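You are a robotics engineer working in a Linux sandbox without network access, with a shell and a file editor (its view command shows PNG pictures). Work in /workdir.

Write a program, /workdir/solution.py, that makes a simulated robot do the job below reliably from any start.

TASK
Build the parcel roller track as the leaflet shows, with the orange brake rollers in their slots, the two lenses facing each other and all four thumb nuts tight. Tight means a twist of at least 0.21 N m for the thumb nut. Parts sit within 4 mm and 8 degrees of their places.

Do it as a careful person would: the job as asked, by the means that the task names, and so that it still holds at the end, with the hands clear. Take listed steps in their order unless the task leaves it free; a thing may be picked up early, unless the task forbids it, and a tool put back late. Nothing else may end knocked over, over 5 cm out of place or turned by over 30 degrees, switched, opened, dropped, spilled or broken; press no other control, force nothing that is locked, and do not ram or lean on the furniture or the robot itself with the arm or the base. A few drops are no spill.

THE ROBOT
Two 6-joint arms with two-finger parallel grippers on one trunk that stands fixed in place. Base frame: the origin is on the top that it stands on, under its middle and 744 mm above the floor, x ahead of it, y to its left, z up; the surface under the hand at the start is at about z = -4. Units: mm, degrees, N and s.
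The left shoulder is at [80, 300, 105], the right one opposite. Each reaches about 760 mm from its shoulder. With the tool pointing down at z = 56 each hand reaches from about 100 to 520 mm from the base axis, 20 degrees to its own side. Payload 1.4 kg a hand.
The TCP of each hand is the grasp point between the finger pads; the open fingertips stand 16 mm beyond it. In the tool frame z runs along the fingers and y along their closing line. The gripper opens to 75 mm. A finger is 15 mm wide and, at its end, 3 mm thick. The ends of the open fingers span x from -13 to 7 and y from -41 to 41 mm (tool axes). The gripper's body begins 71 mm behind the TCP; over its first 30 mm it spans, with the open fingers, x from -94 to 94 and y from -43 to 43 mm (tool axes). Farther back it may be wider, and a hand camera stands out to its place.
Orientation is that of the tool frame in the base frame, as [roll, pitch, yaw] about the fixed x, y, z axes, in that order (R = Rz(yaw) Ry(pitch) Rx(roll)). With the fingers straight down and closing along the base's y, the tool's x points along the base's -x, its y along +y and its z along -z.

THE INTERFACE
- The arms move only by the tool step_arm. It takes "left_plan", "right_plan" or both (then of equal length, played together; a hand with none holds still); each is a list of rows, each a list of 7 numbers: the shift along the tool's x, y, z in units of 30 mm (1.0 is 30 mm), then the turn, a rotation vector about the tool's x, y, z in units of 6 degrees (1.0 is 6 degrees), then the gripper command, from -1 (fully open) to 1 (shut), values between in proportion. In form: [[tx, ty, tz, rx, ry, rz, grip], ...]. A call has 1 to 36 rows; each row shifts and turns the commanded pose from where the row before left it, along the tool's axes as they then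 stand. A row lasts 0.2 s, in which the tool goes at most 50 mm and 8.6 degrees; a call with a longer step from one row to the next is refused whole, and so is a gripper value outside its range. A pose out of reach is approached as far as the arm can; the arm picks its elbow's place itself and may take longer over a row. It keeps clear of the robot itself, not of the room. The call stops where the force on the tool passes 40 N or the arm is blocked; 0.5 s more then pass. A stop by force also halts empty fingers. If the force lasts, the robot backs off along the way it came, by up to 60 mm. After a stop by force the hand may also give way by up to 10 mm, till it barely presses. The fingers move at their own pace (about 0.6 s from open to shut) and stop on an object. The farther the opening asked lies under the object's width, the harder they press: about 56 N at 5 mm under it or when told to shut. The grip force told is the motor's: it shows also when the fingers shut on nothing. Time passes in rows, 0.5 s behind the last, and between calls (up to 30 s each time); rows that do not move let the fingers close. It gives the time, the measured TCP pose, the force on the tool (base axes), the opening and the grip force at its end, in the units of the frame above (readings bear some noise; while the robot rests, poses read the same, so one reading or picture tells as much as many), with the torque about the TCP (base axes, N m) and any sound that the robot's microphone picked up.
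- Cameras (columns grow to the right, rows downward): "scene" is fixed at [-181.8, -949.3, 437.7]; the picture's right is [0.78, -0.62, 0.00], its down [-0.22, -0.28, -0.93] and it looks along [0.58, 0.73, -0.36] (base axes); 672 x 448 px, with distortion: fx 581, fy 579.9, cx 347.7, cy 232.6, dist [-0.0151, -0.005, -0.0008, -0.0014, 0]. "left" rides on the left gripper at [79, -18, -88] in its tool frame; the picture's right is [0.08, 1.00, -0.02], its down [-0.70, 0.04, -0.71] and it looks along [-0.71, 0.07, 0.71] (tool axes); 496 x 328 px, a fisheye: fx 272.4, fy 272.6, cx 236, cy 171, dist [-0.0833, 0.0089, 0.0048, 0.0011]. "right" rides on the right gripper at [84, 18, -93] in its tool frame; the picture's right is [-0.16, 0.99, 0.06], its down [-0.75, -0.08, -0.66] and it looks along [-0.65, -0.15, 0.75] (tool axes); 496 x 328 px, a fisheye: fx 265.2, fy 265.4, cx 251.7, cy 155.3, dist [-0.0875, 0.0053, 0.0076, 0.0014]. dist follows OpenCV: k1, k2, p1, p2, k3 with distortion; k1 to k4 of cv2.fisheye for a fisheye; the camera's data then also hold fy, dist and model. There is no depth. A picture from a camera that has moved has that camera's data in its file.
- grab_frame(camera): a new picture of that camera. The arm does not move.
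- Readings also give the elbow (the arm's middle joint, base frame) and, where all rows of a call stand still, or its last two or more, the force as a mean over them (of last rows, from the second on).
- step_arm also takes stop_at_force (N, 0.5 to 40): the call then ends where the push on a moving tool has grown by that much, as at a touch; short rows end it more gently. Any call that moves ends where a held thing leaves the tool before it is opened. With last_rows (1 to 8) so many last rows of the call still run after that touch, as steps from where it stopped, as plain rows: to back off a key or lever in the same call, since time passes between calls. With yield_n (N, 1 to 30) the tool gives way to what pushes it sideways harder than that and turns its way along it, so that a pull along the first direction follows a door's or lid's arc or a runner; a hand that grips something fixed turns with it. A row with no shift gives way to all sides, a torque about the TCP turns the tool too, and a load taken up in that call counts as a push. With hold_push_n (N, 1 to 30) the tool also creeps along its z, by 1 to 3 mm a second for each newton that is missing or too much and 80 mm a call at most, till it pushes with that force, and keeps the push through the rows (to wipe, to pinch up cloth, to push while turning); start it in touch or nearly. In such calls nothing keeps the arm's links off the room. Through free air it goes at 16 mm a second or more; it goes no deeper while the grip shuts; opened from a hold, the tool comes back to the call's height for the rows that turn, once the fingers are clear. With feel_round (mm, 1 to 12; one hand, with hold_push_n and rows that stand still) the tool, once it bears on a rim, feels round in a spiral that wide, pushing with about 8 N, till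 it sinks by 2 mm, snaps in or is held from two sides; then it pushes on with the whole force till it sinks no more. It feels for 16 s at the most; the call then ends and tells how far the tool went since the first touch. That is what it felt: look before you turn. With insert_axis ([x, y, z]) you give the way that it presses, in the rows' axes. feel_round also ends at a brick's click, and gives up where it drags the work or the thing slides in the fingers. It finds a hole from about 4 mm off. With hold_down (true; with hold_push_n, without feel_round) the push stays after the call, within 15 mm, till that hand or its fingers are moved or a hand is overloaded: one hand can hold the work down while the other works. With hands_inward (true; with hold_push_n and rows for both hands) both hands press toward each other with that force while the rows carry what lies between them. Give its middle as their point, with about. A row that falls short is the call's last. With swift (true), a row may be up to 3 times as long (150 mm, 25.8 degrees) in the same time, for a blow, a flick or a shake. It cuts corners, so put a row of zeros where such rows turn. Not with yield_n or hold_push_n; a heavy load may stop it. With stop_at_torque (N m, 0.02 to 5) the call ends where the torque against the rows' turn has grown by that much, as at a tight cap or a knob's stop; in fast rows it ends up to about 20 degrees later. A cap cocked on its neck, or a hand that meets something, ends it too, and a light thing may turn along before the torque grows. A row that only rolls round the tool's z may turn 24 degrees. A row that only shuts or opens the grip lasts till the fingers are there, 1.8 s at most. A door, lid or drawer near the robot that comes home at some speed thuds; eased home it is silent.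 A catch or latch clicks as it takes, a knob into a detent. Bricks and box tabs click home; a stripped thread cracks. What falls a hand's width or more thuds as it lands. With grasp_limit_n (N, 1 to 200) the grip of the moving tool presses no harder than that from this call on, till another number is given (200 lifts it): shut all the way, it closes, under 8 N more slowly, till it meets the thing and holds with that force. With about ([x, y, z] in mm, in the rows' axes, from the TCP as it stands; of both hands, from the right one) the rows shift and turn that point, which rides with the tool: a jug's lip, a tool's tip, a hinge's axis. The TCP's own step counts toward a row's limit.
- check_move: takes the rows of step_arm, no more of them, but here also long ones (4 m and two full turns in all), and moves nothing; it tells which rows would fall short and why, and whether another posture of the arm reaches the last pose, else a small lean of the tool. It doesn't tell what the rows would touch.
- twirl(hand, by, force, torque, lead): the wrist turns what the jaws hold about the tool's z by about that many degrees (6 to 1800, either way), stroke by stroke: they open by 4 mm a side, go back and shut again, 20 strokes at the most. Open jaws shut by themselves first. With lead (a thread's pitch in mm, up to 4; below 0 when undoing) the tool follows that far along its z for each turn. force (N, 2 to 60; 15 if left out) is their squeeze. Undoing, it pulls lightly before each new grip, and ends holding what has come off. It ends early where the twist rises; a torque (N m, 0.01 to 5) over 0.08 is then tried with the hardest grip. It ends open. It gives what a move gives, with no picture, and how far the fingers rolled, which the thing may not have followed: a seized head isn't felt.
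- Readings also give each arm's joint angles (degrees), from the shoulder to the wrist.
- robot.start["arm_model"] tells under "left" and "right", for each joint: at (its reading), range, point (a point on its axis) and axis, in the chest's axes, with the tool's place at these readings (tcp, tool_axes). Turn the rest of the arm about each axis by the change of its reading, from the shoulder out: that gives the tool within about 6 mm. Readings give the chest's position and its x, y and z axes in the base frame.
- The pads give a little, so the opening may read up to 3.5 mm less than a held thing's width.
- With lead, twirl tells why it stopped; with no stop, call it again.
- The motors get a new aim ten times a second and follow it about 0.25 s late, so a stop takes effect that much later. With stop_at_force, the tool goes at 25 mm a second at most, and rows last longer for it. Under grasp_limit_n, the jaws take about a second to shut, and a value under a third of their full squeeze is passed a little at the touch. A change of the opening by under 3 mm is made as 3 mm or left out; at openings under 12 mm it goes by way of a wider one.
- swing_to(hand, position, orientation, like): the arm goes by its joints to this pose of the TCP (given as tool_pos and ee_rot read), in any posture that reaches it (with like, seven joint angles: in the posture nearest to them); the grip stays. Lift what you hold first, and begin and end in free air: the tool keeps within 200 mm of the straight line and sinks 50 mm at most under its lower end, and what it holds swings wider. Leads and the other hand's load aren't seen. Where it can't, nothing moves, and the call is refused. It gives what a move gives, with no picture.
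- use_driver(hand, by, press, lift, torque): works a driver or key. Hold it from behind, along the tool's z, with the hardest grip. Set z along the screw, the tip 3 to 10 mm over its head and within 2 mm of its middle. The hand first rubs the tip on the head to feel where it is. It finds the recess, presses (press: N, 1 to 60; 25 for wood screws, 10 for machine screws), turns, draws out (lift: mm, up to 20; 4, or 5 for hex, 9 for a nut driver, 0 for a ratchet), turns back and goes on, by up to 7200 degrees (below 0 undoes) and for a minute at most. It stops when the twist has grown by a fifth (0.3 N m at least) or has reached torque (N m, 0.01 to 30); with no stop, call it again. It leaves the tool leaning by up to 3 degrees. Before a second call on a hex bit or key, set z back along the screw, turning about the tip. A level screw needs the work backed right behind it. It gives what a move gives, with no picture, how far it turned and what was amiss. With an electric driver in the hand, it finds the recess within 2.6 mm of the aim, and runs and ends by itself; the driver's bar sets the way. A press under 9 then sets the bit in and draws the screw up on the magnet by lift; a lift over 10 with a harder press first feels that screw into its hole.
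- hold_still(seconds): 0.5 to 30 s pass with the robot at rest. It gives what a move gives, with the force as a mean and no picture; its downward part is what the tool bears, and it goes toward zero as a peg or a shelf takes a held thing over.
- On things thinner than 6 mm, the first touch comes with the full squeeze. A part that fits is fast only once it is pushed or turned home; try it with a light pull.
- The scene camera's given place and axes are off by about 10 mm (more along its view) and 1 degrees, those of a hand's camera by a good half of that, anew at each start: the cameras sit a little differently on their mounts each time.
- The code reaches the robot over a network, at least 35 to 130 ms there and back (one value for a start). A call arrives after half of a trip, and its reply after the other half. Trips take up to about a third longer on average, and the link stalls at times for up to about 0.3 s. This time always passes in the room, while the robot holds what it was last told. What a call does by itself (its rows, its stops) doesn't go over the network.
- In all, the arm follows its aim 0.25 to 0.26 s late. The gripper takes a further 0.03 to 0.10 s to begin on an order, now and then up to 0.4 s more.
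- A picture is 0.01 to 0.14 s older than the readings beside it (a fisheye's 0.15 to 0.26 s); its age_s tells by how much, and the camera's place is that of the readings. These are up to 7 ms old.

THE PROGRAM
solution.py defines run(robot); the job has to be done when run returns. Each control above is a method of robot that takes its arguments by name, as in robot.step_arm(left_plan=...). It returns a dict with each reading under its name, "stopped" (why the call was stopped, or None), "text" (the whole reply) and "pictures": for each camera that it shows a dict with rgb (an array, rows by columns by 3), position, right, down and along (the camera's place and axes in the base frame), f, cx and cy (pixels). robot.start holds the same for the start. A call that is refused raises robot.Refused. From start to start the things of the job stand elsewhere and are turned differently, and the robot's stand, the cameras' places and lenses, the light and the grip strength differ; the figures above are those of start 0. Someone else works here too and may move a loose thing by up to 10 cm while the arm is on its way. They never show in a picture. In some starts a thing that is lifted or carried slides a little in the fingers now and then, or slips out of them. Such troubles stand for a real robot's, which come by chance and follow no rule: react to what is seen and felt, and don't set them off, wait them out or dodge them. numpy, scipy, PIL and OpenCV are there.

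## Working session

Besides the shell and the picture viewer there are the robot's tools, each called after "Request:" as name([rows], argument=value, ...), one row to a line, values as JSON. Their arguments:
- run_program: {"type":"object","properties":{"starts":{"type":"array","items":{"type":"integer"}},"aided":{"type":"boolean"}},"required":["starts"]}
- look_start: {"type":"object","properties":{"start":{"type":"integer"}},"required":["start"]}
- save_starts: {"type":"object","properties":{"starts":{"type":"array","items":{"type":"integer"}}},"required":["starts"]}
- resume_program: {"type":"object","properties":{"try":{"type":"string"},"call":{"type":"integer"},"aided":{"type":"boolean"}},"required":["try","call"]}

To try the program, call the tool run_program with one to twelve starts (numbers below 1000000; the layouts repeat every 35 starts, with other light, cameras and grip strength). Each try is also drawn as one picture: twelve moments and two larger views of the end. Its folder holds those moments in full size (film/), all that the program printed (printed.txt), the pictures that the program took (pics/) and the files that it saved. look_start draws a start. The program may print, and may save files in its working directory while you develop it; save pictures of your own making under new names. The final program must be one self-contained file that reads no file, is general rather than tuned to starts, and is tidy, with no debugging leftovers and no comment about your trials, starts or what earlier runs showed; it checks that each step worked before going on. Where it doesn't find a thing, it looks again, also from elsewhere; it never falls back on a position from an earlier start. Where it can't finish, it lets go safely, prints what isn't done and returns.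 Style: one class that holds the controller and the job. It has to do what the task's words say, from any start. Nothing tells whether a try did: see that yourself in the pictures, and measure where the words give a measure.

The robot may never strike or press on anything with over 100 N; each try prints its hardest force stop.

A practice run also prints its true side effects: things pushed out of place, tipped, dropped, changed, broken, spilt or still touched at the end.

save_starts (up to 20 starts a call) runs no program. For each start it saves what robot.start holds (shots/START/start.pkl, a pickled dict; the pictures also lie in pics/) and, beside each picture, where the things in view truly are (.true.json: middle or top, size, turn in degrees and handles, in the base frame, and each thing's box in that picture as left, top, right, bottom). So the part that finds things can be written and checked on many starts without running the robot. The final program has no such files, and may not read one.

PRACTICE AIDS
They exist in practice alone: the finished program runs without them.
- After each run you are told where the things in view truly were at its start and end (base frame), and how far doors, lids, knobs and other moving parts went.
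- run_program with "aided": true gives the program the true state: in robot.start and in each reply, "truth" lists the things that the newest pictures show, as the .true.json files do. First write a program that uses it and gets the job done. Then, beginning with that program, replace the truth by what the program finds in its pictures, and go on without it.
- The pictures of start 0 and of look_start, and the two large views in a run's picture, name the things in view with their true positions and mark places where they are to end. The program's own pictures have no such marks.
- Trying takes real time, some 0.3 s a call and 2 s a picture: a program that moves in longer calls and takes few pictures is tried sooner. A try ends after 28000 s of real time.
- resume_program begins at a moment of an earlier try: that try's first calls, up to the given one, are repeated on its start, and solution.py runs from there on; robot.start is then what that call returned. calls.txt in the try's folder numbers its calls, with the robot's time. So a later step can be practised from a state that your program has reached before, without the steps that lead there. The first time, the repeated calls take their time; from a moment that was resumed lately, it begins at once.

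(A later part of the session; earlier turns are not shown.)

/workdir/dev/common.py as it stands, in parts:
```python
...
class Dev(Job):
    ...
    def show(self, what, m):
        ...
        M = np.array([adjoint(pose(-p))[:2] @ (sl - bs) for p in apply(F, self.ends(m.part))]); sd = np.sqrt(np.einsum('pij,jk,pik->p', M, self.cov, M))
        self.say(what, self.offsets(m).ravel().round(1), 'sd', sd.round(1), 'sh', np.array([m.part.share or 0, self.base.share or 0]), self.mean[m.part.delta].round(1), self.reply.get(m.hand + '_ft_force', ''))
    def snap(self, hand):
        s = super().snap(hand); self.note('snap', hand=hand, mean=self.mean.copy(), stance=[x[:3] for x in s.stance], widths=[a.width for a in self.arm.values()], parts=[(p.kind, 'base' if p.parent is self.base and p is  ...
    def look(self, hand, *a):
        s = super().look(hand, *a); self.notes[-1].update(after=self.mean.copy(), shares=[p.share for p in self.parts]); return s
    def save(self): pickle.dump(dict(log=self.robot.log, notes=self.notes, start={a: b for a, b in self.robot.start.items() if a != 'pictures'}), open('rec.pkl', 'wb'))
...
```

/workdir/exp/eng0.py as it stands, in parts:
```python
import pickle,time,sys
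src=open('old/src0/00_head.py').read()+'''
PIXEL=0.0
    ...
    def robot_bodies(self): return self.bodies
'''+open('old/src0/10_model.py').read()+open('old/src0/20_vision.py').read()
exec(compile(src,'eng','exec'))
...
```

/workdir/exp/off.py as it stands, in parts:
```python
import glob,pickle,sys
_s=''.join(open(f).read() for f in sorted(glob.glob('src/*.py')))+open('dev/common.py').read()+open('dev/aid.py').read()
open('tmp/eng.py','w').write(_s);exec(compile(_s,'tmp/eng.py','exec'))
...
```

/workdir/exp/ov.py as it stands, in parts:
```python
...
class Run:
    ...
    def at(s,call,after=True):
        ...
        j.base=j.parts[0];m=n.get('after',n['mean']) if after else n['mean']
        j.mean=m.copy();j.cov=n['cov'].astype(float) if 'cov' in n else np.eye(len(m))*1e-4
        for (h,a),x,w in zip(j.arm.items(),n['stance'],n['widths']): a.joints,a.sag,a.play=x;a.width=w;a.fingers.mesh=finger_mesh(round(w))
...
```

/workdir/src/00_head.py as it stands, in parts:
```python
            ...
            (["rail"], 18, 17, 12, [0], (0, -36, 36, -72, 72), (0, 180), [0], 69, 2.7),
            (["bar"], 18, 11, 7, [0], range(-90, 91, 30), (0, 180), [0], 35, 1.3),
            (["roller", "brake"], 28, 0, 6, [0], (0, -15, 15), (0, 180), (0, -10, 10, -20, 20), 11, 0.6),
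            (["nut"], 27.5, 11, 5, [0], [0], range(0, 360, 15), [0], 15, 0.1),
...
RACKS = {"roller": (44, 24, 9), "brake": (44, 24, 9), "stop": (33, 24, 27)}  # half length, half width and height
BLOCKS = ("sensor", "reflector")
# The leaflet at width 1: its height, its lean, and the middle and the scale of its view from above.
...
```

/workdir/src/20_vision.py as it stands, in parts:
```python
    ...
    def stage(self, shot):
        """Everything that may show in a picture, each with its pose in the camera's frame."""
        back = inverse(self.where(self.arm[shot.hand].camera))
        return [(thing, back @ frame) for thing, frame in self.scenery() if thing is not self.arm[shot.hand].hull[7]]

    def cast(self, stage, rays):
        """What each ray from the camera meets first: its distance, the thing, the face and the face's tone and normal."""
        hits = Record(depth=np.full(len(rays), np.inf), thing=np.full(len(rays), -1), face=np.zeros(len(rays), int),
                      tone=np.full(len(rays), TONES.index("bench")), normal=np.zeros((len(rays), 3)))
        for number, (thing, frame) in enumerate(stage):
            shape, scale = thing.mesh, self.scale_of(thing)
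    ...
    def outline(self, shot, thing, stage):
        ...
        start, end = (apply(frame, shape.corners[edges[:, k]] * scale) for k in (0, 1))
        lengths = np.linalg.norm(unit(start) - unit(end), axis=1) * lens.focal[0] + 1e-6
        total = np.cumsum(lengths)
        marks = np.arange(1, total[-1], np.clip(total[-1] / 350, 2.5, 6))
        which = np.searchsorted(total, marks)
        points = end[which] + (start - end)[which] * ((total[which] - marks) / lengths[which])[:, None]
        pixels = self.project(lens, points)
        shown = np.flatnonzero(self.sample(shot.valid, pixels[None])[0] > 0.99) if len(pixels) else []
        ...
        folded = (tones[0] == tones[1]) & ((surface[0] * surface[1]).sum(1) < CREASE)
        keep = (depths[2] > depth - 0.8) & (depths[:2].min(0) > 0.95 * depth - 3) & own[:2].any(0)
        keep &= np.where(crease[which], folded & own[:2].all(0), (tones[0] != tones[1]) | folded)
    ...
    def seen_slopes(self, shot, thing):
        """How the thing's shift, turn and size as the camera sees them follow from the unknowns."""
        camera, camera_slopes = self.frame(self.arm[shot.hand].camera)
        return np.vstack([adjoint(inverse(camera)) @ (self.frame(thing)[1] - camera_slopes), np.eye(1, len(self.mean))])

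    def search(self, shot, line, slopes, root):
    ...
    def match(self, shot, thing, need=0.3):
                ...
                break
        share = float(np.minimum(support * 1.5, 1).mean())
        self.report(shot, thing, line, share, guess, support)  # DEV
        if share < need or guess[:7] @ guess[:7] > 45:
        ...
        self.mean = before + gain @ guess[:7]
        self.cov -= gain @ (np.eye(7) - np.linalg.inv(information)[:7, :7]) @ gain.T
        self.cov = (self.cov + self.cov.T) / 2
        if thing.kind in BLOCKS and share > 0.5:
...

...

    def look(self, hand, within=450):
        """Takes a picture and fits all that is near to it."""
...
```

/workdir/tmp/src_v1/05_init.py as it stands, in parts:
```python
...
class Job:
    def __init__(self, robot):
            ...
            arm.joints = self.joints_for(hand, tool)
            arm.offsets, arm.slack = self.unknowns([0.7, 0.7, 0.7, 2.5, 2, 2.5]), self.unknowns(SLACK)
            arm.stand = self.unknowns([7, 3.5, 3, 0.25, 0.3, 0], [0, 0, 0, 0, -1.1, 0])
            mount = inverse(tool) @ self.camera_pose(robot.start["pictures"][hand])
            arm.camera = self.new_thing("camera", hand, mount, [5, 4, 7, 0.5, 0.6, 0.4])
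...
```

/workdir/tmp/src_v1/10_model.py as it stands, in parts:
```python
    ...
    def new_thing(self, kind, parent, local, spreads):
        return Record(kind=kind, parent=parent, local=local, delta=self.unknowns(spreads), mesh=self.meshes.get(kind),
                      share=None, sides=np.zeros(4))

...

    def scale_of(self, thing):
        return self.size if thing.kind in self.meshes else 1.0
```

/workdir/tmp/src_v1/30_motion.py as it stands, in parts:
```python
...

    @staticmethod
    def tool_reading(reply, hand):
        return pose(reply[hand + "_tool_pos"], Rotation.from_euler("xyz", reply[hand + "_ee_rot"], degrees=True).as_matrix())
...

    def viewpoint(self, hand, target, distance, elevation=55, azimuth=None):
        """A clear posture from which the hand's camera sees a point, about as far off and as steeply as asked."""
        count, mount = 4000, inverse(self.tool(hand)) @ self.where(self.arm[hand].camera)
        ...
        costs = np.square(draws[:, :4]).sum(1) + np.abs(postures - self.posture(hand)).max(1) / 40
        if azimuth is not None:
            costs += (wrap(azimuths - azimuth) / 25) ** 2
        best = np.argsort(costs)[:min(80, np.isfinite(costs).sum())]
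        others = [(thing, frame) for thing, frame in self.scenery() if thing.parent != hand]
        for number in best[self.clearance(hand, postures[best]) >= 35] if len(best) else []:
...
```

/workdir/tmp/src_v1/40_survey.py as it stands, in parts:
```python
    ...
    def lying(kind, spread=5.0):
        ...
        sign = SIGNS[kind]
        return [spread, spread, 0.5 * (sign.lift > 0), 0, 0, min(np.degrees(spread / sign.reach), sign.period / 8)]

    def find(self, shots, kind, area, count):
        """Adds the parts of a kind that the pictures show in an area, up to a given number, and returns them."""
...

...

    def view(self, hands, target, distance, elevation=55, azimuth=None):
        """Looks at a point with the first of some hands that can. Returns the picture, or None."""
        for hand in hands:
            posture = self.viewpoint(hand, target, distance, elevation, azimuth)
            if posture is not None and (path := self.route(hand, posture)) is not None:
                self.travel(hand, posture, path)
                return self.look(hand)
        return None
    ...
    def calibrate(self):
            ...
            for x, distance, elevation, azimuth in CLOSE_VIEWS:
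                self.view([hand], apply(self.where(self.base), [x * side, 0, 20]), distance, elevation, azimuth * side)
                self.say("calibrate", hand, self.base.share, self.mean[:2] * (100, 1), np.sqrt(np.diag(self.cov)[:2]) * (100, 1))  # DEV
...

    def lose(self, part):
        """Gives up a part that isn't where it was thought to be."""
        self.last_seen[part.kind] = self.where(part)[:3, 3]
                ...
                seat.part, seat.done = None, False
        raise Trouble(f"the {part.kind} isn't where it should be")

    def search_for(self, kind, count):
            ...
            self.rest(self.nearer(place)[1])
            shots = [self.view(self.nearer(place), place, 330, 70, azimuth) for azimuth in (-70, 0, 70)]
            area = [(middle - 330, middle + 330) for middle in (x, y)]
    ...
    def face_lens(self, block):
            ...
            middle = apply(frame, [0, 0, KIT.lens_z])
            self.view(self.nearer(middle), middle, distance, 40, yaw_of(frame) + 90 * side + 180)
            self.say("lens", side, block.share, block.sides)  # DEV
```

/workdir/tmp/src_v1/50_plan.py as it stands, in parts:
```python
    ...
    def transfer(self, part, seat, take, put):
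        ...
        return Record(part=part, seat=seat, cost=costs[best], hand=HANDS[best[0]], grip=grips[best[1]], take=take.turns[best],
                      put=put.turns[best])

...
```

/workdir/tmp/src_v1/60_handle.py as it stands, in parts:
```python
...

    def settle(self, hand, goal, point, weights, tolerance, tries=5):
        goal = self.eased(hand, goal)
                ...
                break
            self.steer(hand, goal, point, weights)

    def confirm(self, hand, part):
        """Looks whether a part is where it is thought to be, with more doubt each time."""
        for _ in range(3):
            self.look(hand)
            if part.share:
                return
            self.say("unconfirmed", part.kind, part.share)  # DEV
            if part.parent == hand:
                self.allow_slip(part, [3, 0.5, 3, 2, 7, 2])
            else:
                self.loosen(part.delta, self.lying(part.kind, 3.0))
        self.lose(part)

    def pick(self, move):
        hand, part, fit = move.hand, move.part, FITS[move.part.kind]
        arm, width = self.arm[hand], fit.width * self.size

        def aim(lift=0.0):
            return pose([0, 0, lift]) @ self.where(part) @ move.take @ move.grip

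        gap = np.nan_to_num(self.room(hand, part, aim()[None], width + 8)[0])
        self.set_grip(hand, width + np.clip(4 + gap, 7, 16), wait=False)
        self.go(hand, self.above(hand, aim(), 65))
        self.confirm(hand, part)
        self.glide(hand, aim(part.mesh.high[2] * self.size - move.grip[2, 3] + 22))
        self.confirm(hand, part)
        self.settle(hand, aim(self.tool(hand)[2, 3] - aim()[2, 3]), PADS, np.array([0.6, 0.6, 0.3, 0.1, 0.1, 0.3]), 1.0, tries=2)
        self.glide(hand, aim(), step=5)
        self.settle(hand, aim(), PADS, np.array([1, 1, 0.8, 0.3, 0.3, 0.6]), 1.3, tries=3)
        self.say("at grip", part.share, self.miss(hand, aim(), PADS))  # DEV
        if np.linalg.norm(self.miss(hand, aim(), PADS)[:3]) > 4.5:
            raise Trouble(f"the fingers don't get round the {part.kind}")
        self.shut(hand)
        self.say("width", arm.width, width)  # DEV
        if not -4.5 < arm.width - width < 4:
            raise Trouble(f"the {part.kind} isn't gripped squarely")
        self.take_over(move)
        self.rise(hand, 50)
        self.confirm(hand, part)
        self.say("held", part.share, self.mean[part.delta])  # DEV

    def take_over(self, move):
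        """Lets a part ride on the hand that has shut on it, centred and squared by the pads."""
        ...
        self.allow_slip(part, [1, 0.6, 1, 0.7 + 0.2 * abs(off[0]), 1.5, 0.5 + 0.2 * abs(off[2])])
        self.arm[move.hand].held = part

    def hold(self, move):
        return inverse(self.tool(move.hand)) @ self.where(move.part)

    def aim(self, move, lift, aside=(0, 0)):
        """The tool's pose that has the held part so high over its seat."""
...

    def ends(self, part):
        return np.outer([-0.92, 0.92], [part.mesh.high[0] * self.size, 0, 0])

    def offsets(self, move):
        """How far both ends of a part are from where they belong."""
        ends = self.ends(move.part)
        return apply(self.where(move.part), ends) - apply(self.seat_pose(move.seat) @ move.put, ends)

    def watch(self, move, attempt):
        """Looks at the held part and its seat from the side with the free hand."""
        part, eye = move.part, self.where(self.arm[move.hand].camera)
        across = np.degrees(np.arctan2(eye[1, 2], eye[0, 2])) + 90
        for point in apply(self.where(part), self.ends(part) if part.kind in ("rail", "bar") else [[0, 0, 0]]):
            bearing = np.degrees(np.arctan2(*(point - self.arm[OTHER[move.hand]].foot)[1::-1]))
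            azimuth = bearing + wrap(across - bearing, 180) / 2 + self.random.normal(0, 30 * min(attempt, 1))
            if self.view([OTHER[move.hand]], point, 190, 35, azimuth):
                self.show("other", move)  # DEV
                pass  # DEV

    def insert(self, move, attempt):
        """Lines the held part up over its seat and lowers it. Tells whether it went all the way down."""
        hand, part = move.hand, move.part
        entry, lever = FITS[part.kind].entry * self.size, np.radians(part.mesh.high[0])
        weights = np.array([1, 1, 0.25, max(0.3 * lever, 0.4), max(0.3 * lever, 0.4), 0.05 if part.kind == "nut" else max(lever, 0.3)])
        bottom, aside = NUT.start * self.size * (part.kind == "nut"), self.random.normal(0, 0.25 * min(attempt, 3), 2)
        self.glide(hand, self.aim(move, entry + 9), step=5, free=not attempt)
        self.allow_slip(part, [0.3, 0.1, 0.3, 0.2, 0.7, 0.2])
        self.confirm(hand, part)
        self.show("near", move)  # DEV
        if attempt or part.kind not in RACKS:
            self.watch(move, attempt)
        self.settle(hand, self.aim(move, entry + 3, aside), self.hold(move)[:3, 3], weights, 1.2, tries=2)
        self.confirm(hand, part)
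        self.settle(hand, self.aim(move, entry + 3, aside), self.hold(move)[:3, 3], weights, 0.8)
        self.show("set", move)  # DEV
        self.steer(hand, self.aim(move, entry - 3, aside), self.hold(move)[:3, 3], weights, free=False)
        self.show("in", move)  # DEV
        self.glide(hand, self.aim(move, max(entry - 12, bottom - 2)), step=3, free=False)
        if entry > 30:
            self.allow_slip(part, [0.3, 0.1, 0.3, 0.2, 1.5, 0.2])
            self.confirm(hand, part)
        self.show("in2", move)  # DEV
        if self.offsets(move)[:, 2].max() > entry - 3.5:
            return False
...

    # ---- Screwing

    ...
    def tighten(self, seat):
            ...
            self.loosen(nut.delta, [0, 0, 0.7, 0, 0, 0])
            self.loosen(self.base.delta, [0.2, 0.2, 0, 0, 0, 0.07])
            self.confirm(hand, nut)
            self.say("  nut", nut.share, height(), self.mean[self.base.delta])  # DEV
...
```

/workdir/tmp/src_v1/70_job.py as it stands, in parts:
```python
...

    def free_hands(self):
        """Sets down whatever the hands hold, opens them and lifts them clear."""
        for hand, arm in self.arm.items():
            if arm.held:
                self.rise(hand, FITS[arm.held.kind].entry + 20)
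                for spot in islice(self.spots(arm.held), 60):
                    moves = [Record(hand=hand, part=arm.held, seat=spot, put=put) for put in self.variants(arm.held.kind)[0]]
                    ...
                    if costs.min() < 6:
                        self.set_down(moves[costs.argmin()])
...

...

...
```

```bash
cd /workdir; cat > tools/ed.py <<'E'
def sub(path,*pairs):
    path='src/'+path if '/' not in path else path
    s=open(path).read()
    for a,b in zip(pairs[::2],pairs[1::2]):
        assert s.count(a)==1,(path,s.count(a),a[:70]);s=s.replace(a,b)
    open(path,'w').write(s)
def span(path,a,b,new):
    """replace from a up to (not including) b; b None = end"""
    path='src/'+path if '/' not in path else path
    s=open(path).read();assert s.count(a)==1,(path,s.count(a),a);i=s.index(a);k=len(s) if b is None else s.index(b,i+1)
    open(path,'w').write(s[:i]+new+s[k:])
E
python3 - <<'E'
exec(open('tools/ed.py').read())
sub('20_vision.py','''        lengths = np.linalg.norm(unit(start) - unit(end), axis=1) * lens.focal[0] + 1e-6
        total = np.cumsum(lengths)
        marks = np.arange(1, total[-1], np.clip(total[-1] / 350, 2.5, 6))
        which = np.searchsorted(total, marks)
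        points = end[which] + (start - end)[which] * ((total[which] - marks) / lengths[which])[:, None]
''','''        arcs = 2 * np.arcsin(np.linalg.norm(unit(start) - unit(end), axis=1) / 2) + 1e-9
        total = np.cumsum(arcs) * lens.focal[0]
        marks = np.arange(1, total[-1], np.clip(total[-1] / 350, 2.5, 5))
        which = np.searchsorted(total, marks)
        rest = (total[which] - marks) / lens.focal[0]
        pulls = np.sin([rest, arcs[which] - rest]) / np.linalg.norm([start[which], end[which]], axis=2)
        points = end[which] + (start - end)[which] * (pulls[0] / pulls.sum(0))[:, None]
''',
'(depths[:2].min(0) > 0.95 * depth - 3) & own[:2].any(0)','(own | (depths > 0.95 * depth - 3))[:2].all(0) & own[:2].any(0)',
'''        """Everything that may show in a picture, each with its pose in the camera's frame."""
        back = inverse(self.where(self.arm[shot.hand].camera))
        return [(thing, back @ frame) for thing, frame in self.scenery() if thing is not self.arm[shot.hand].hull[7]]
''','''        """Everything that may show in a picture, each with its pose in the camera's frame.

        A camera sees its own hand's load always the same way, and so always with the same error: the bias.
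        """
        arm = self.arm[shot.hand]
        back = inverse(self.where(arm.camera))
        return [(thing, back @ frame @ nudge(self.mean[arm.bias]) if thing is arm.held else back @ frame)
                for thing, frame in self.scenery() if thing is not arm.hull[7]]
''',
'''        camera, camera_slopes = self.frame(self.arm[shot.hand].camera)
        return np.vstack([adjoint(inverse(camera)) @ (self.frame(thing)[1] - camera_slopes), np.eye(1, len(self.mean))])
''','''        arm = self.arm[shot.hand]
        (camera, camera_slopes), (frame, slopes) = self.frame(arm.camera), self.frame(thing)
        slopes[:, arm.bias] = adjoint(frame) * (thing is arm.held)
        return np.vstack([adjoint(inverse(camera)) @ (slopes - camera_slopes), np.eye(1, len(self.mean))])
''',
'''        share = float(np.minimum(support * 1.5, 1).mean())
''','''        share, thing.points = float(np.minimum(support * 1.5, 1).mean()), len(support)
''',
'''        self.cov -= gain @ (np.eye(7) - np.linalg.inv(information)[:7, :7]) @ gain.T
''','''        self.cov = self.cov - gain @ (np.eye(7) - np.linalg.inv(information)[:7, :7]) @ gain.T
''')
span('20_vision.py','    def look(self, hand',None,'''    def rematch(self, shot, thing, amounts):
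        """Fits a thing as if it had moved by each of some amounts. A greater one has to fit clearly better to be believed."""
        start, trials = (self.mean, self.cov), []
        for number, amount in enumerate(amounts):
            self.mean, self.cov = (array.copy() for array in start)
            self.doubt(thing, amount)
            share = self.match(shot, thing, need=0.4 if number else 0.3)
            trials.append(((share or 0) - 0.08 * np.sqrt(number), share, self.mean, self.cov))
            if share is None or share > 0.85:
                break
        _, share, self.mean, self.cov = max(trials, key=lambda trial: trial[0])
        return share

    def look(self, hand, focus=None):
        """Takes a picture and fits all that is near to it. The hand's load and a part in focus may have moved a little."""
        shot = self.snap(hand)
        eye = self.where(self.arm[hand].camera)[:3, 3]
        for thing in sorted(self.parts, key=lambda thing: CLEAREST_FIRST.index(thing.kind)):
            if thing.parent == hand or thing is focus:
                thing.share = self.rematch(shot, thing, (0.25 * (thing.parent == hand), 2.5, 6))
            else:
                thing.share = self.match(shot, thing) if np.linalg.norm(self.where(thing)[:3, 3] - eye) < 450 else None
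        return shot
''')
sub('05_init.py',"self.unknowns(SLACK)\n","self.unknowns(SLACK)\n            arm.bias = self.unknowns(np.zeros(6))\n")
sub('10_model.py','share=None, sides','share=None, points=0, sides',
'''    def scale_of(''','''    def doubt(self, part, amount):
        """Allows for a part having moved by about so many mm."""
        if part.parent in HANDS:
            self.allow_slip(part, amount * np.array([1, 0.2, 1, 0.6, 2.2, 0.5]))
        elif part.parent is None:
            self.loosen(part.delta, self.lying(part.kind, amount))
        else:
            self.loosen(part.delta, amount * np.append(np.full(4, 0.7), np.full(2, min(40 / SIGNS[part.kind].reach, 1))))

    def scale_of(''')
sub('40_survey.py',"0.5 * (sign.lift > 0), 0, 0,","0.1 * spread * (sign.lift > 0), 0, 0,")
sub('00_head.py','(["bar"], 18, 11, 7,','(["bar"], 18, 13, 6,','(0, -10, 10, -20, 20), 11, 0.6)','(0, -10, 10, -20, 20), 22, 0.6)')
E
cat > exp/u5.py <<'E'
# why no side view?
exec(open('exp/ov.py').read())
import time
for run,calls in (('022_start16',[131,460]),('022_start1',[130,174,701,734,803,934,1078,1212,1362,1392]),('022_start4',[133,167,440,616,1187])):
    R=Run(run);j=R.j
    for c in calls:
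        sh=R.at(c);P=[p for p in j.parts if p.parent==sh.hand]
        if not P: continue
        p=P[0];o=OTHER[sh.hand];j.arm[sh.hand].held=p;j.arm[o].held=None;j.arm[o].joints=REST[o].copy()
        for pt in apply(j.where(p),j.ends(p) if p.kind in('rail','bar') else [[0,0,0]]):
            row=[];t=time.time()
            for az in range(-180,180,45):
                q=j.viewpoint(o,pt,190,35,az)
                if q is None: row.append('      -     ');continue
                C=j.stand(o)@j.links(o,q)[-1]@j.arm[o].camera.local;d=pt-C[:3,3];row.append('%4.0f/%2.0f/%3.0f '%(np.degrees(np.arctan2(d[1],d[0])),np.degrees(np.arcsin(-unit(d)[2])),np.linalg.norm(d)))
            print(run[9:],c,p.kind[:4],o[0],pt.round(),*row)
E
sed -i 's/s.j=j=Dev.__new__(Dev);\(.*\);j.reply={}/s.j=j=Dev.__new__(Dev);\1;j.reply={}\n        for a in j.arm.values(): a.bias=getattr(a,"bias",slice(-6,None))/; s/j.mean=m.copy();j.cov=n/m=np.append(m,np.zeros(6));j.mean=m.copy();j.cov=n/' exp/ov.py; OMP_NUM_THREADS=1 python3 exp/u5.py
```

```text
16 131 rail l [ 199. -141.   93.]       -            -            -            -            -            -            -            -     
16 131 rail l [170. 185.  93.] -104/25/172        -            -            -            -            -            -      -117/33/214 
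16 460 rail r [304. 206.  94.]       -            -            -            -            -            -            -            -     
16 460 rail r [ 328. -119.   90.]  112/39/240   115/44/212   -13/39/238   -26/27/200     9/35/215    30/29/216    66/25/209   113/43/217 
1 130 rail r [114. 133.  86.]  153/24/300        -            -            -            -            -            -            -     
1 130 rail r [ 127. -186.   86.]  123/48/159   111/25/175        -            -            -            -            -       112/17/141 
1 174 rail l [ 267. -181.   86.]       -            -            -            -            -            -            -            -     
1 174 rail l [255. 138.  85.] -114/47/241  -129/46/202   -64/35/201   -74/32/207    -3/37/210    15/23/186    18/28/189  -127/40/182 
1 701 bar r [258. 139.  88.]       -            -            -            -            -            -            -            -     
1 701 bar r [ 270. -181.   91.]  116/56/182        -       -35/60/212    -9/30/202    -9/40/201    21/43/207    56/39/220   123/36/184 
1 734 bar l [ 130. -185.   88.]       -            -            -            -            -            -            -            -     
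1 734 bar l [120. 134.  88.] -114/47/214   -99/32/222  -116/30/219        -            -       -18/44/225        -            -     
1 803 nut r [117. 133.  86.]       -            -            -            -            -            -            -            -     
1 934 nut l [ 129. -184.   87.]       -            -            -            -            -            -            -            -     
1 1078 nut l [ 271. -181.   87.]       -            -            -            -            -            -            -            -     
1 1212 nut r [258. 140.  86.]  137/38/311        -            -            -            -            -            -            -     
1 1362 refl r [252. 168.  67.]       -            -            -            -            -            -            -       111/37/224 
1 1392 sens r [111. 161.  66.]       -            -            -            -            -            -            -            -     
4 133 rail l [ 348. -291.   97.]       -            -            -            -            -            -            -            -     
4 133 rail l [383.  39.  95.] -134/38/199  -106/34/253   -75/24/199   -55/34/215   -23/30/221    23/44/253    24/33/196    23/36/187 
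4 167 rail r [235.  55. 114.]       -            -            -            -            -            -            -            -     
4 167 rail r [ 195. -275.  113.]  166/61/163   147/48/163        -            -            -            -            -        64/50/230 
4 440 bar l [ 491. -155.   49.] -106/38/212  -106/24/241  -104/28/197   -56/27/200   -22/30/223    13/24/201    24/28/230  -106/46/208 
4 440 bar l [ 482. -487.   51.]       -            -            -            -            -            -            -            -     
4 616 bar r [239.  59.  95.]       -            -            -            -            -            -            -            -     
4 616 bar r [ 208. -273.   93.]  151/68/154        -       -18/35/206   -34/44/207   -36/46/190    49/39/184    71/46/188   174/62/175 
4 1187 refl r [387.  71.  74.]  108/47/305        -            -            -            -            -            -            -     
```

```bash
cd /workdir; python3 - <<'E'
exec(open('tools/ed.py').read())
sub('30_motion.py','''    def viewpoint(self, hand, target, distance, elevation=55, azimuth=None):
        """A clear posture from which the hand's camera sees a point, about as far off and as steeply as asked."""''',
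'''    def viewpoint(self, hand, target, distance, elevation, bearings):
        """A clear posture for seeing a point about as far off and as steeply as asked, and toward one of some bearings, if any."""''',
'''        if azimuth is not None:
            costs += (wrap(azimuths - azimuth) / 25) ** 2
        best = np.argsort(costs)[:min(80, np.isfinite(costs).sum())]
''','''        if len(bearings):
            costs += (np.abs(wrap(azimuths[:, None] - bearings)).min(1) / 25) ** 2
        best = np.argsort(costs)[:min(250, np.isfinite(costs).sum())]
''')
sub('40_survey.py','''    def view(self, hands, target, distance, elevation=55, azimuth=None):''','''    def view(self, hands, target, distance, elevation, bearings=(), focus=None):''',
'self.viewpoint(hand, target, distance, elevation, azimuth)','self.viewpoint(hand, target, distance, elevation, bearings)',
'return self.look(hand)','return self.look(hand, focus)',
'elevation, azimuth * side)','elevation, [azimuth * side])',
'place, 330, 70, azimuth)','place, 330, 70, [azimuth])',
'yaw_of(frame) + 90 * side + 180)','[yaw_of(frame) + 90 * side + 180], block)')
span('60_handle.py','    def confirm(','    def take_over','''    def confirm(self, hand, part):
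        """Looks whether a part that no hand holds is about where it is thought to be."""
        self.look(hand, part)
        if part.parent is self.base:
            self.follow_base(hand)
        if part.share == 0:
            self.look(hand, part)
        if part.share == 0:
            self.lose(part)

    def pick(self, move):
        hand, part, fit = move.hand, move.part, FITS[move.part.kind]
        arm, width = self.arm[hand], fit.width * self.size

        def aim(lift=0.0):
            return pose([0, 0, lift]) @ self.where(part) @ move.take @ move.grip

        gap = np.nan_to_num(self.room(hand, part, aim()[None], width + 8)[0])
        self.set_grip(hand, width + np.clip(4 + gap, 7, 16), wait=False)
        self.go(hand, self.above(hand, aim(), 65))
        self.confirm(hand, part)
        for _ in range(3):
            self.glide(hand, aim(part.mesh.high[2] * self.size - move.grip[2, 3] + 22))
            self.confirm(hand, part)
            self.settle(hand, aim(self.tool(hand)[2, 3] - aim()[2, 3]), PADS, np.array([0.6, 0.6, 0.3, 0.1, 0.1, 0.3]), 1.0, tries=3)
            self.glide(hand, aim(), step=5, free=False)
            self.settle(hand, aim(), PADS, np.array([1, 1, 0.8, 0.3, 0.3, 0.6]), 1.3, tries=4)
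            self.say("at grip", part.share, self.miss(hand, aim(), PADS))  # DEV
            if np.linalg.norm(self.miss(hand, aim(), PADS)[:3]) < 3.5:
                break
        else:
            self.lose(part, "can't be reached by the fingers")
        self.shut(hand)
        self.say("width", arm.width, width)  # DEV
        if not -4.5 < arm.width - width < 4:
            self.lose(part, "isn't gripped squarely")
        self.take_over(move)
        self.rise(hand, 50)
        self.look(hand)
        self.say("held", part.share, self.mean[part.delta])  # DEV

''')
sub('60_handle.py','''        self.arm[move.hand].held = part
''','''        self.arm[move.hand].held = part
        self.loosen(self.arm[move.hand].bias, [0.6, 0.2, 0.6, 0.5, 0.4, 0.1], keep=0.0)
''')
span('60_handle.py','    def aim(self, move, lift, aside','    def ends(','''    def aim(self, move, lift):
        """The tool's pose that has the held part so high over its seat."""
        over = pose([0, 0, lift]) @ self.seat_pose(move.seat) @ move.aside @ move.put
        return self.eased(move.hand, over @ inverse(self.hold(move)))

''')
span('60_handle.py','    def offsets(','    # ---- Screwing','''    def offsets(self, move):
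        """How far both ends of a part are from where they belong."""
        ends = self.ends(move.part)
        return apply(self.where(move.part), ends) - apply(self.seat_pose(move.seat) @ move.put, ends)

    def pin(self, move):
        """Notes that both ends of the held part are guided by the studs."""
        (frame, slopes), (_, below) = self.frame(move.part), self.frame(self.base)
        rows = [adjoint(pose(-end))[:2] @ (slopes - below) for end in apply(frame, self.ends(move.part))]
        self.observe(np.vstack(rows), -self.offsets(move)[:, :2].ravel(), np.full(4, 0.5))

    def watch(self, move):
        """Brings the free hand to where it sees the held part's nearer end and its seat from the side. Tells whether it could."""
        hand, sight = OTHER[move.hand], self.where(self.arm[move.hand].camera)[:3, 2]
        end = max(apply(self.where(move.part), self.ends(move.part)), key=lambda point: SIDE[hand] * point[1])
        across = np.degrees(np.arctan2(sight[1], sight[0])) + self.random.normal([90, -90], 15)
        return any(self.view([hand], end, distance, 35, across) for distance in (190, 270))

    def line_up(self, move, lift, tolerance, tries, free=True):
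        """Steers the held part to a height over its seat, minding most what the seat leaves least room for."""
        lever = np.radians(move.part.mesh.high[0])
        weights = np.array([1, 1, 0.3, *[max(0.3 * lever, 0.4)] * 2, 0.05 if move.part.kind == "nut" else max(lever, 0.3)])
        self.settle(move.hand, self.aim(move, lift), self.hold(move)[:3, 3], weights, tolerance, tries, free)

    def sunk(self, move, lift, watchers):
        """Whether both ends of the held part have come down to about a height, at once or after another nudge."""
        for nudges in (0, 1):
            self.line_up(move, lift, 0, nudges, free=False)
            for hand in watchers:
                self.look(hand)
            self.show(f"sunk{lift:.0f}", move)  # DEV
            if self.offsets(move)[:, 2].max() < lift + 4:
                return True
        return False

    def engage(self, move, attempt):
        """Lines the held part up over its seat and lowers it till the seat guides it. Tells whether it went in."""
        hand, part = move.hand, move.part
        entry, bottom = FITS[part.kind].entry * self.size, NUT.start * self.size * (part.kind == "nut")
        x, y, across = self.random.normal(0, min(0.3 * attempt, 1), 3)
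        move.aside = pose([x, y, 0], rot([0, 0, across / 5]))
        self.glide(hand, self.aim(move, entry + 9), step=5, free=not attempt)
        self.look(hand)
        self.follow_base(hand)
        self.show("near", move)  # DEV
        if part.kind in BEAMS and not attempt or attempt % 3 == 2:
            move.watchers = [hand, OTHER[hand]][:1 + self.watch(move)]
            self.show(f"watch{len(move.watchers)}", move)  # DEV
        self.line_up(move, entry + 4, 1.2, 3)
        for watcher in move.watchers:
            self.look(watcher)
        self.line_up(move, entry + 4, 0.8, 6)
        self.show("set", move)  # DEV
        self.line_up(move, entry - 3, 0, 1, free=False)
        self.show("in", move)  # DEV
        for depth in (7, 16)[:1 + (part.kind in BEAMS)]:
            self.glide(hand, self.aim(move, max(entry - depth, bottom)), step=3, free=False)
            if not self.sunk(move, max(entry - depth, bottom), move.watchers):
                return False
        return True

    def bottom_out(self, move):
        """Lowers the part that its seat guides and presses it home. Tells whether it went all the way down."""
        hand, bottom = move.hand, NUT.start * self.size * (move.part.kind == "nut")
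        if move.part.kind in BEAMS:
            self.pin(move)
        move.aside = np.eye(4)
        for push in (4, 8, 14):
            self.glide(hand, self.aim(move, bottom - 2), step=5, free=False)
            self.follow(hand, [self.posture(hand)], rest=3, free=False, push=push)
            self.look(hand)
            self.show("down", move)  # DEV
            heights = self.offsets(move)[:, 2] - bottom
            if heights.mean() < 2.5 and heights.max() < 4.5:
                return True
        return False

    def let_go(self, move):
        hand, part, width = move.hand, move.part, FITS[move.part.kind].width * self.size
        gap = np.nan_to_num(self.room(hand, part, self.tool(hand)[None], width)[0])
        self.arm[hand].held = None
        self.set_grip(hand, width + np.clip(gap + 1, 4, 12))
        height = NUT.start * (part.kind == "nut" and move.seat.parent is not None)
        self.attach(part, move.seat.parent, pose([0, 0, height]) @ move.seat.local, np.zeros(6))
        self.doubt(part, 1.5)
        self.rise(hand, 55)
        self.confirm(hand, part)

    def set_down(self, move):
        """Leaves the held part on the bench."""
        self.go(move.hand, self.above(move.hand, self.aim(move, 0), 45))
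        self.look(move.hand)
        self.glide(move.hand, self.aim(move, 8), step=6)
        self.glide(move.hand, self.aim(move, -2), step=3, free=False)
        self.let_go(move)

    def place(self, move):
        """Puts the held part into its seat. What sits on the studs isn't lifted again, since it would jam."""
        hand, part, seat = move.hand, move.part, move.seat
        self.go(hand, self.above(hand, self.aim(move, FITS[part.kind].entry * self.size), 30))
        self.look(hand)
        self.follow_base(hand)
        self.show("hover", move)  # DEV
        for attempt in range(9):
            placed = self.engage(move, attempt) and (self.bottom_out(move) or part.kind in BEAMS)
            self.doubt(self.base, 0.4)
            if placed:
                break
        else:
            raise Trouble(f"the {part.kind} doesn't go in")
        self.let_go(move)
        self.say("after", attempt, part.share, self.mean[part.delta], "base", self.mean[self.base.delta])  # DEV
        seat.part = part
        if part.kind != "nut":
            self.inspect(seat)
            seat.done = True

    def inspect(self, seat):
        """Makes sure that a part sits in its seat, looking from more sides while that is in doubt. If not, it counts as loose."""
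        part, ends = seat.part, self.ends(seat.part)
        for bearing in (-50, 50, 0, 180, None):
            if np.abs(apply(self.where(part), ends) - apply(self.seat_pose(seat), ends)).max() < 3.3:
                return
            if bearing is not None:
                middle = self.where(part)[:3, 3]
                self.view(self.nearer(middle), middle, 200, 40, [bearing], part)
                self.say("inspect", part.share, self.mean[part.delta])  # DEV
        self.attach(part, None, pose([0, 0, -self.bench]) @ self.where(part), np.ones(6))
        seat.part, seat.done = None, False
        raise Trouble(f"the {part.kind} doesn't sit right")

''')
sub('60_handle.py','tolerance, tries=5):','tolerance, tries, free=True):','self.steer(hand, goal, point, weights)\n','self.steer(hand, goal, point, weights, free)\n',
'''            self.loosen(self.base.delta, [0.2, 0.2, 0, 0, 0, 0.07])
''','''            self.doubt(self.base, 0.2)
''')
sub('00_head.py','BLOCKS = ("sensor", "reflector")','BEAMS, BLOCKS = ("rail", "bar"), ("sensor", "reflector")')
sub('50_plan.py','''put=put.turns[best])''','''put=put.turns[best], aside=np.eye(4), watchers=[HANDS[best[0]]])''')
span('40_survey.py','    @staticmethod\n    def lying','    def find(self','''    def lying(self, kind, spread=5.0):
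        """The doubt in the pose of a part that lies on the bench or in its rack."""
        turn = min(np.degrees(spread / self.meshes[kind].high[0]), SIGNS[kind].period / 8)
        return [spread, spread, 0.1 * spread * (SIGNS[kind].lift > 0), 0, 0, turn]

''')
sub('40_survey.py','''    def lose(self, part):
        """Gives up a part that isn't where it was thought to be."""''','''    def follow_base(self, hand):
        """Judges by the hand's last picture whether the base plate has been moved, and if so, finds it again from above."""

        def share():
            seen = [part for part in self.parts if self.base in (part, part.parent) and part.share is not None]
            return (sum(part.share * part.points for part in seen) + 20) / (sum(part.points for part in seen) + 40)

        self.note("assembly", share=share())  # DEV
        if share() > 0.3:
            return
        self.say("BASE LOST", share())  # DEV
        for bearing in (0, -60, 60, 0):
            if shot := self.view([OTHER[hand]], self.where(self.base)[:3, 3], 380, 60, [bearing]):
                self.rematch(shot, self.base, (0, 4, 10) + (20, 35, 50) * 5)
                self.look(shot.hand)
                self.say("refound", share(), self.mean[self.base.delta])  # DEV
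                if share() > 0.45:
                    break
        raise Trouble("the base plate has been moved")

    def lose(self, part, why="isn't where it should be"):
        """Forgets where a part was thought to be."""''',
'''f"the {part.kind} isn't where it should be")''','''f"the {part.kind} {why}")''')
span('70_job.py','    def free_hands','    def finish','''    def free_hands(self):
        """Sets down whatever the hands hold, opens them and lifts them clear."""
        for hand, arm in self.arm.items():
            if part := arm.held:
                self.rise(hand, 45)
                for spot in islice(self.spots(part), 60):
                    moves = [Record(hand=hand, part=part, seat=spot, put=put, aside=np.eye(4)) for put in self.variants(part.kind)[0]]
                    costs = self.effort(hand, part, np.array([self.aim(move, 0) for move in moves]), 25, 8)
                    if costs.min() < 6:
                        self.set_down(moves[costs.argmin()])
                        self.lose(part, "was set down, to be taken afresh")
            elif self.tool(hand)[2, 3] < 110:
                self.set_grip(hand, arm.width + 7)
                self.rise(hand, 50)

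    def build(self):
        """Works through the leaflet. After a mishap it frees the hands and takes the work up again, as long as that gets on."""
        mishaps, most = 0, 0
        while mishaps < 12:
            try:
                if self.steps:
                    self.free_hands()
                else:
                    self.survey()
                for step in self.steps:
                    while not all(seat.done for seat in step):
                        self.checkpoint(step[0].kind)  # DEV
                        self.advance(step)
                return
            except (Trouble, self.robot.Refused) as trouble:
                self.say("TROUBLE", trouble)  # DEV
                print("Mishap:", trouble)
                done = sum(seat.done for seat in sum(self.steps, []))
                mishaps, most = 1 + mishaps * (done <= most), max(done, most)

''')
sub('dev/common.py',"self.note('snap', hand=hand, mean=self.mean.copy(),","self.note('snap', hand=hand, mean=self.mean.copy(), held=[a.held and [p is a.held for p in self.parts].index(True) for a in self.arm.values()],",
"s = super().look(hand, *a); self.notes[-1].update(after=self.mean.copy(), shares=[p.share for p in self.parts])","s = super().look(hand, *a); self.notes[-1].update(after=self.mean.copy(), shares=[p.share for p in self.parts], points=[p.points for p in self.parts])",
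"'sd', sd.round(1), 'sh', np.array([m.part.share or 0, self.base.share or 0]), self.mean[m.part.delta].round(1), self.reply.get(m.hand + '_ft_force', ''))","'sd', sd.max().round(1), 'sh', np.array([m.part.share or 0, self.base.share or 0]), self.mean[m.part.delta].round(1), self.mean[self.arm[m.hand].bias][[0, 2, 4]].round(1), self.reply.get(m.hand + '_ft_force', ''))")
E
cat > dev/part.py <<'E'
class Enough(Exception): pass
def main(j):
    if 'CP' in globals(): j.restore(CP)
    t=time.time();adv=j.advance
    def advance(step):
        if step[0].kind in UNTIL or j.reply.get('t',0)>TMAX: raise Enough
        adv(step)
    Dev.advance=lambda s,step:advance(step)
    try: j.build()
    except Enough: pass
    j.finish();j.checkpoint('end');j.say('real',time.time()-t,'cpu',time.process_time())
E
echo "UNTIL=('roller',);TMAX=800" > dev/lim.py; python3 build.py part lim
```

```text
(no output)
```

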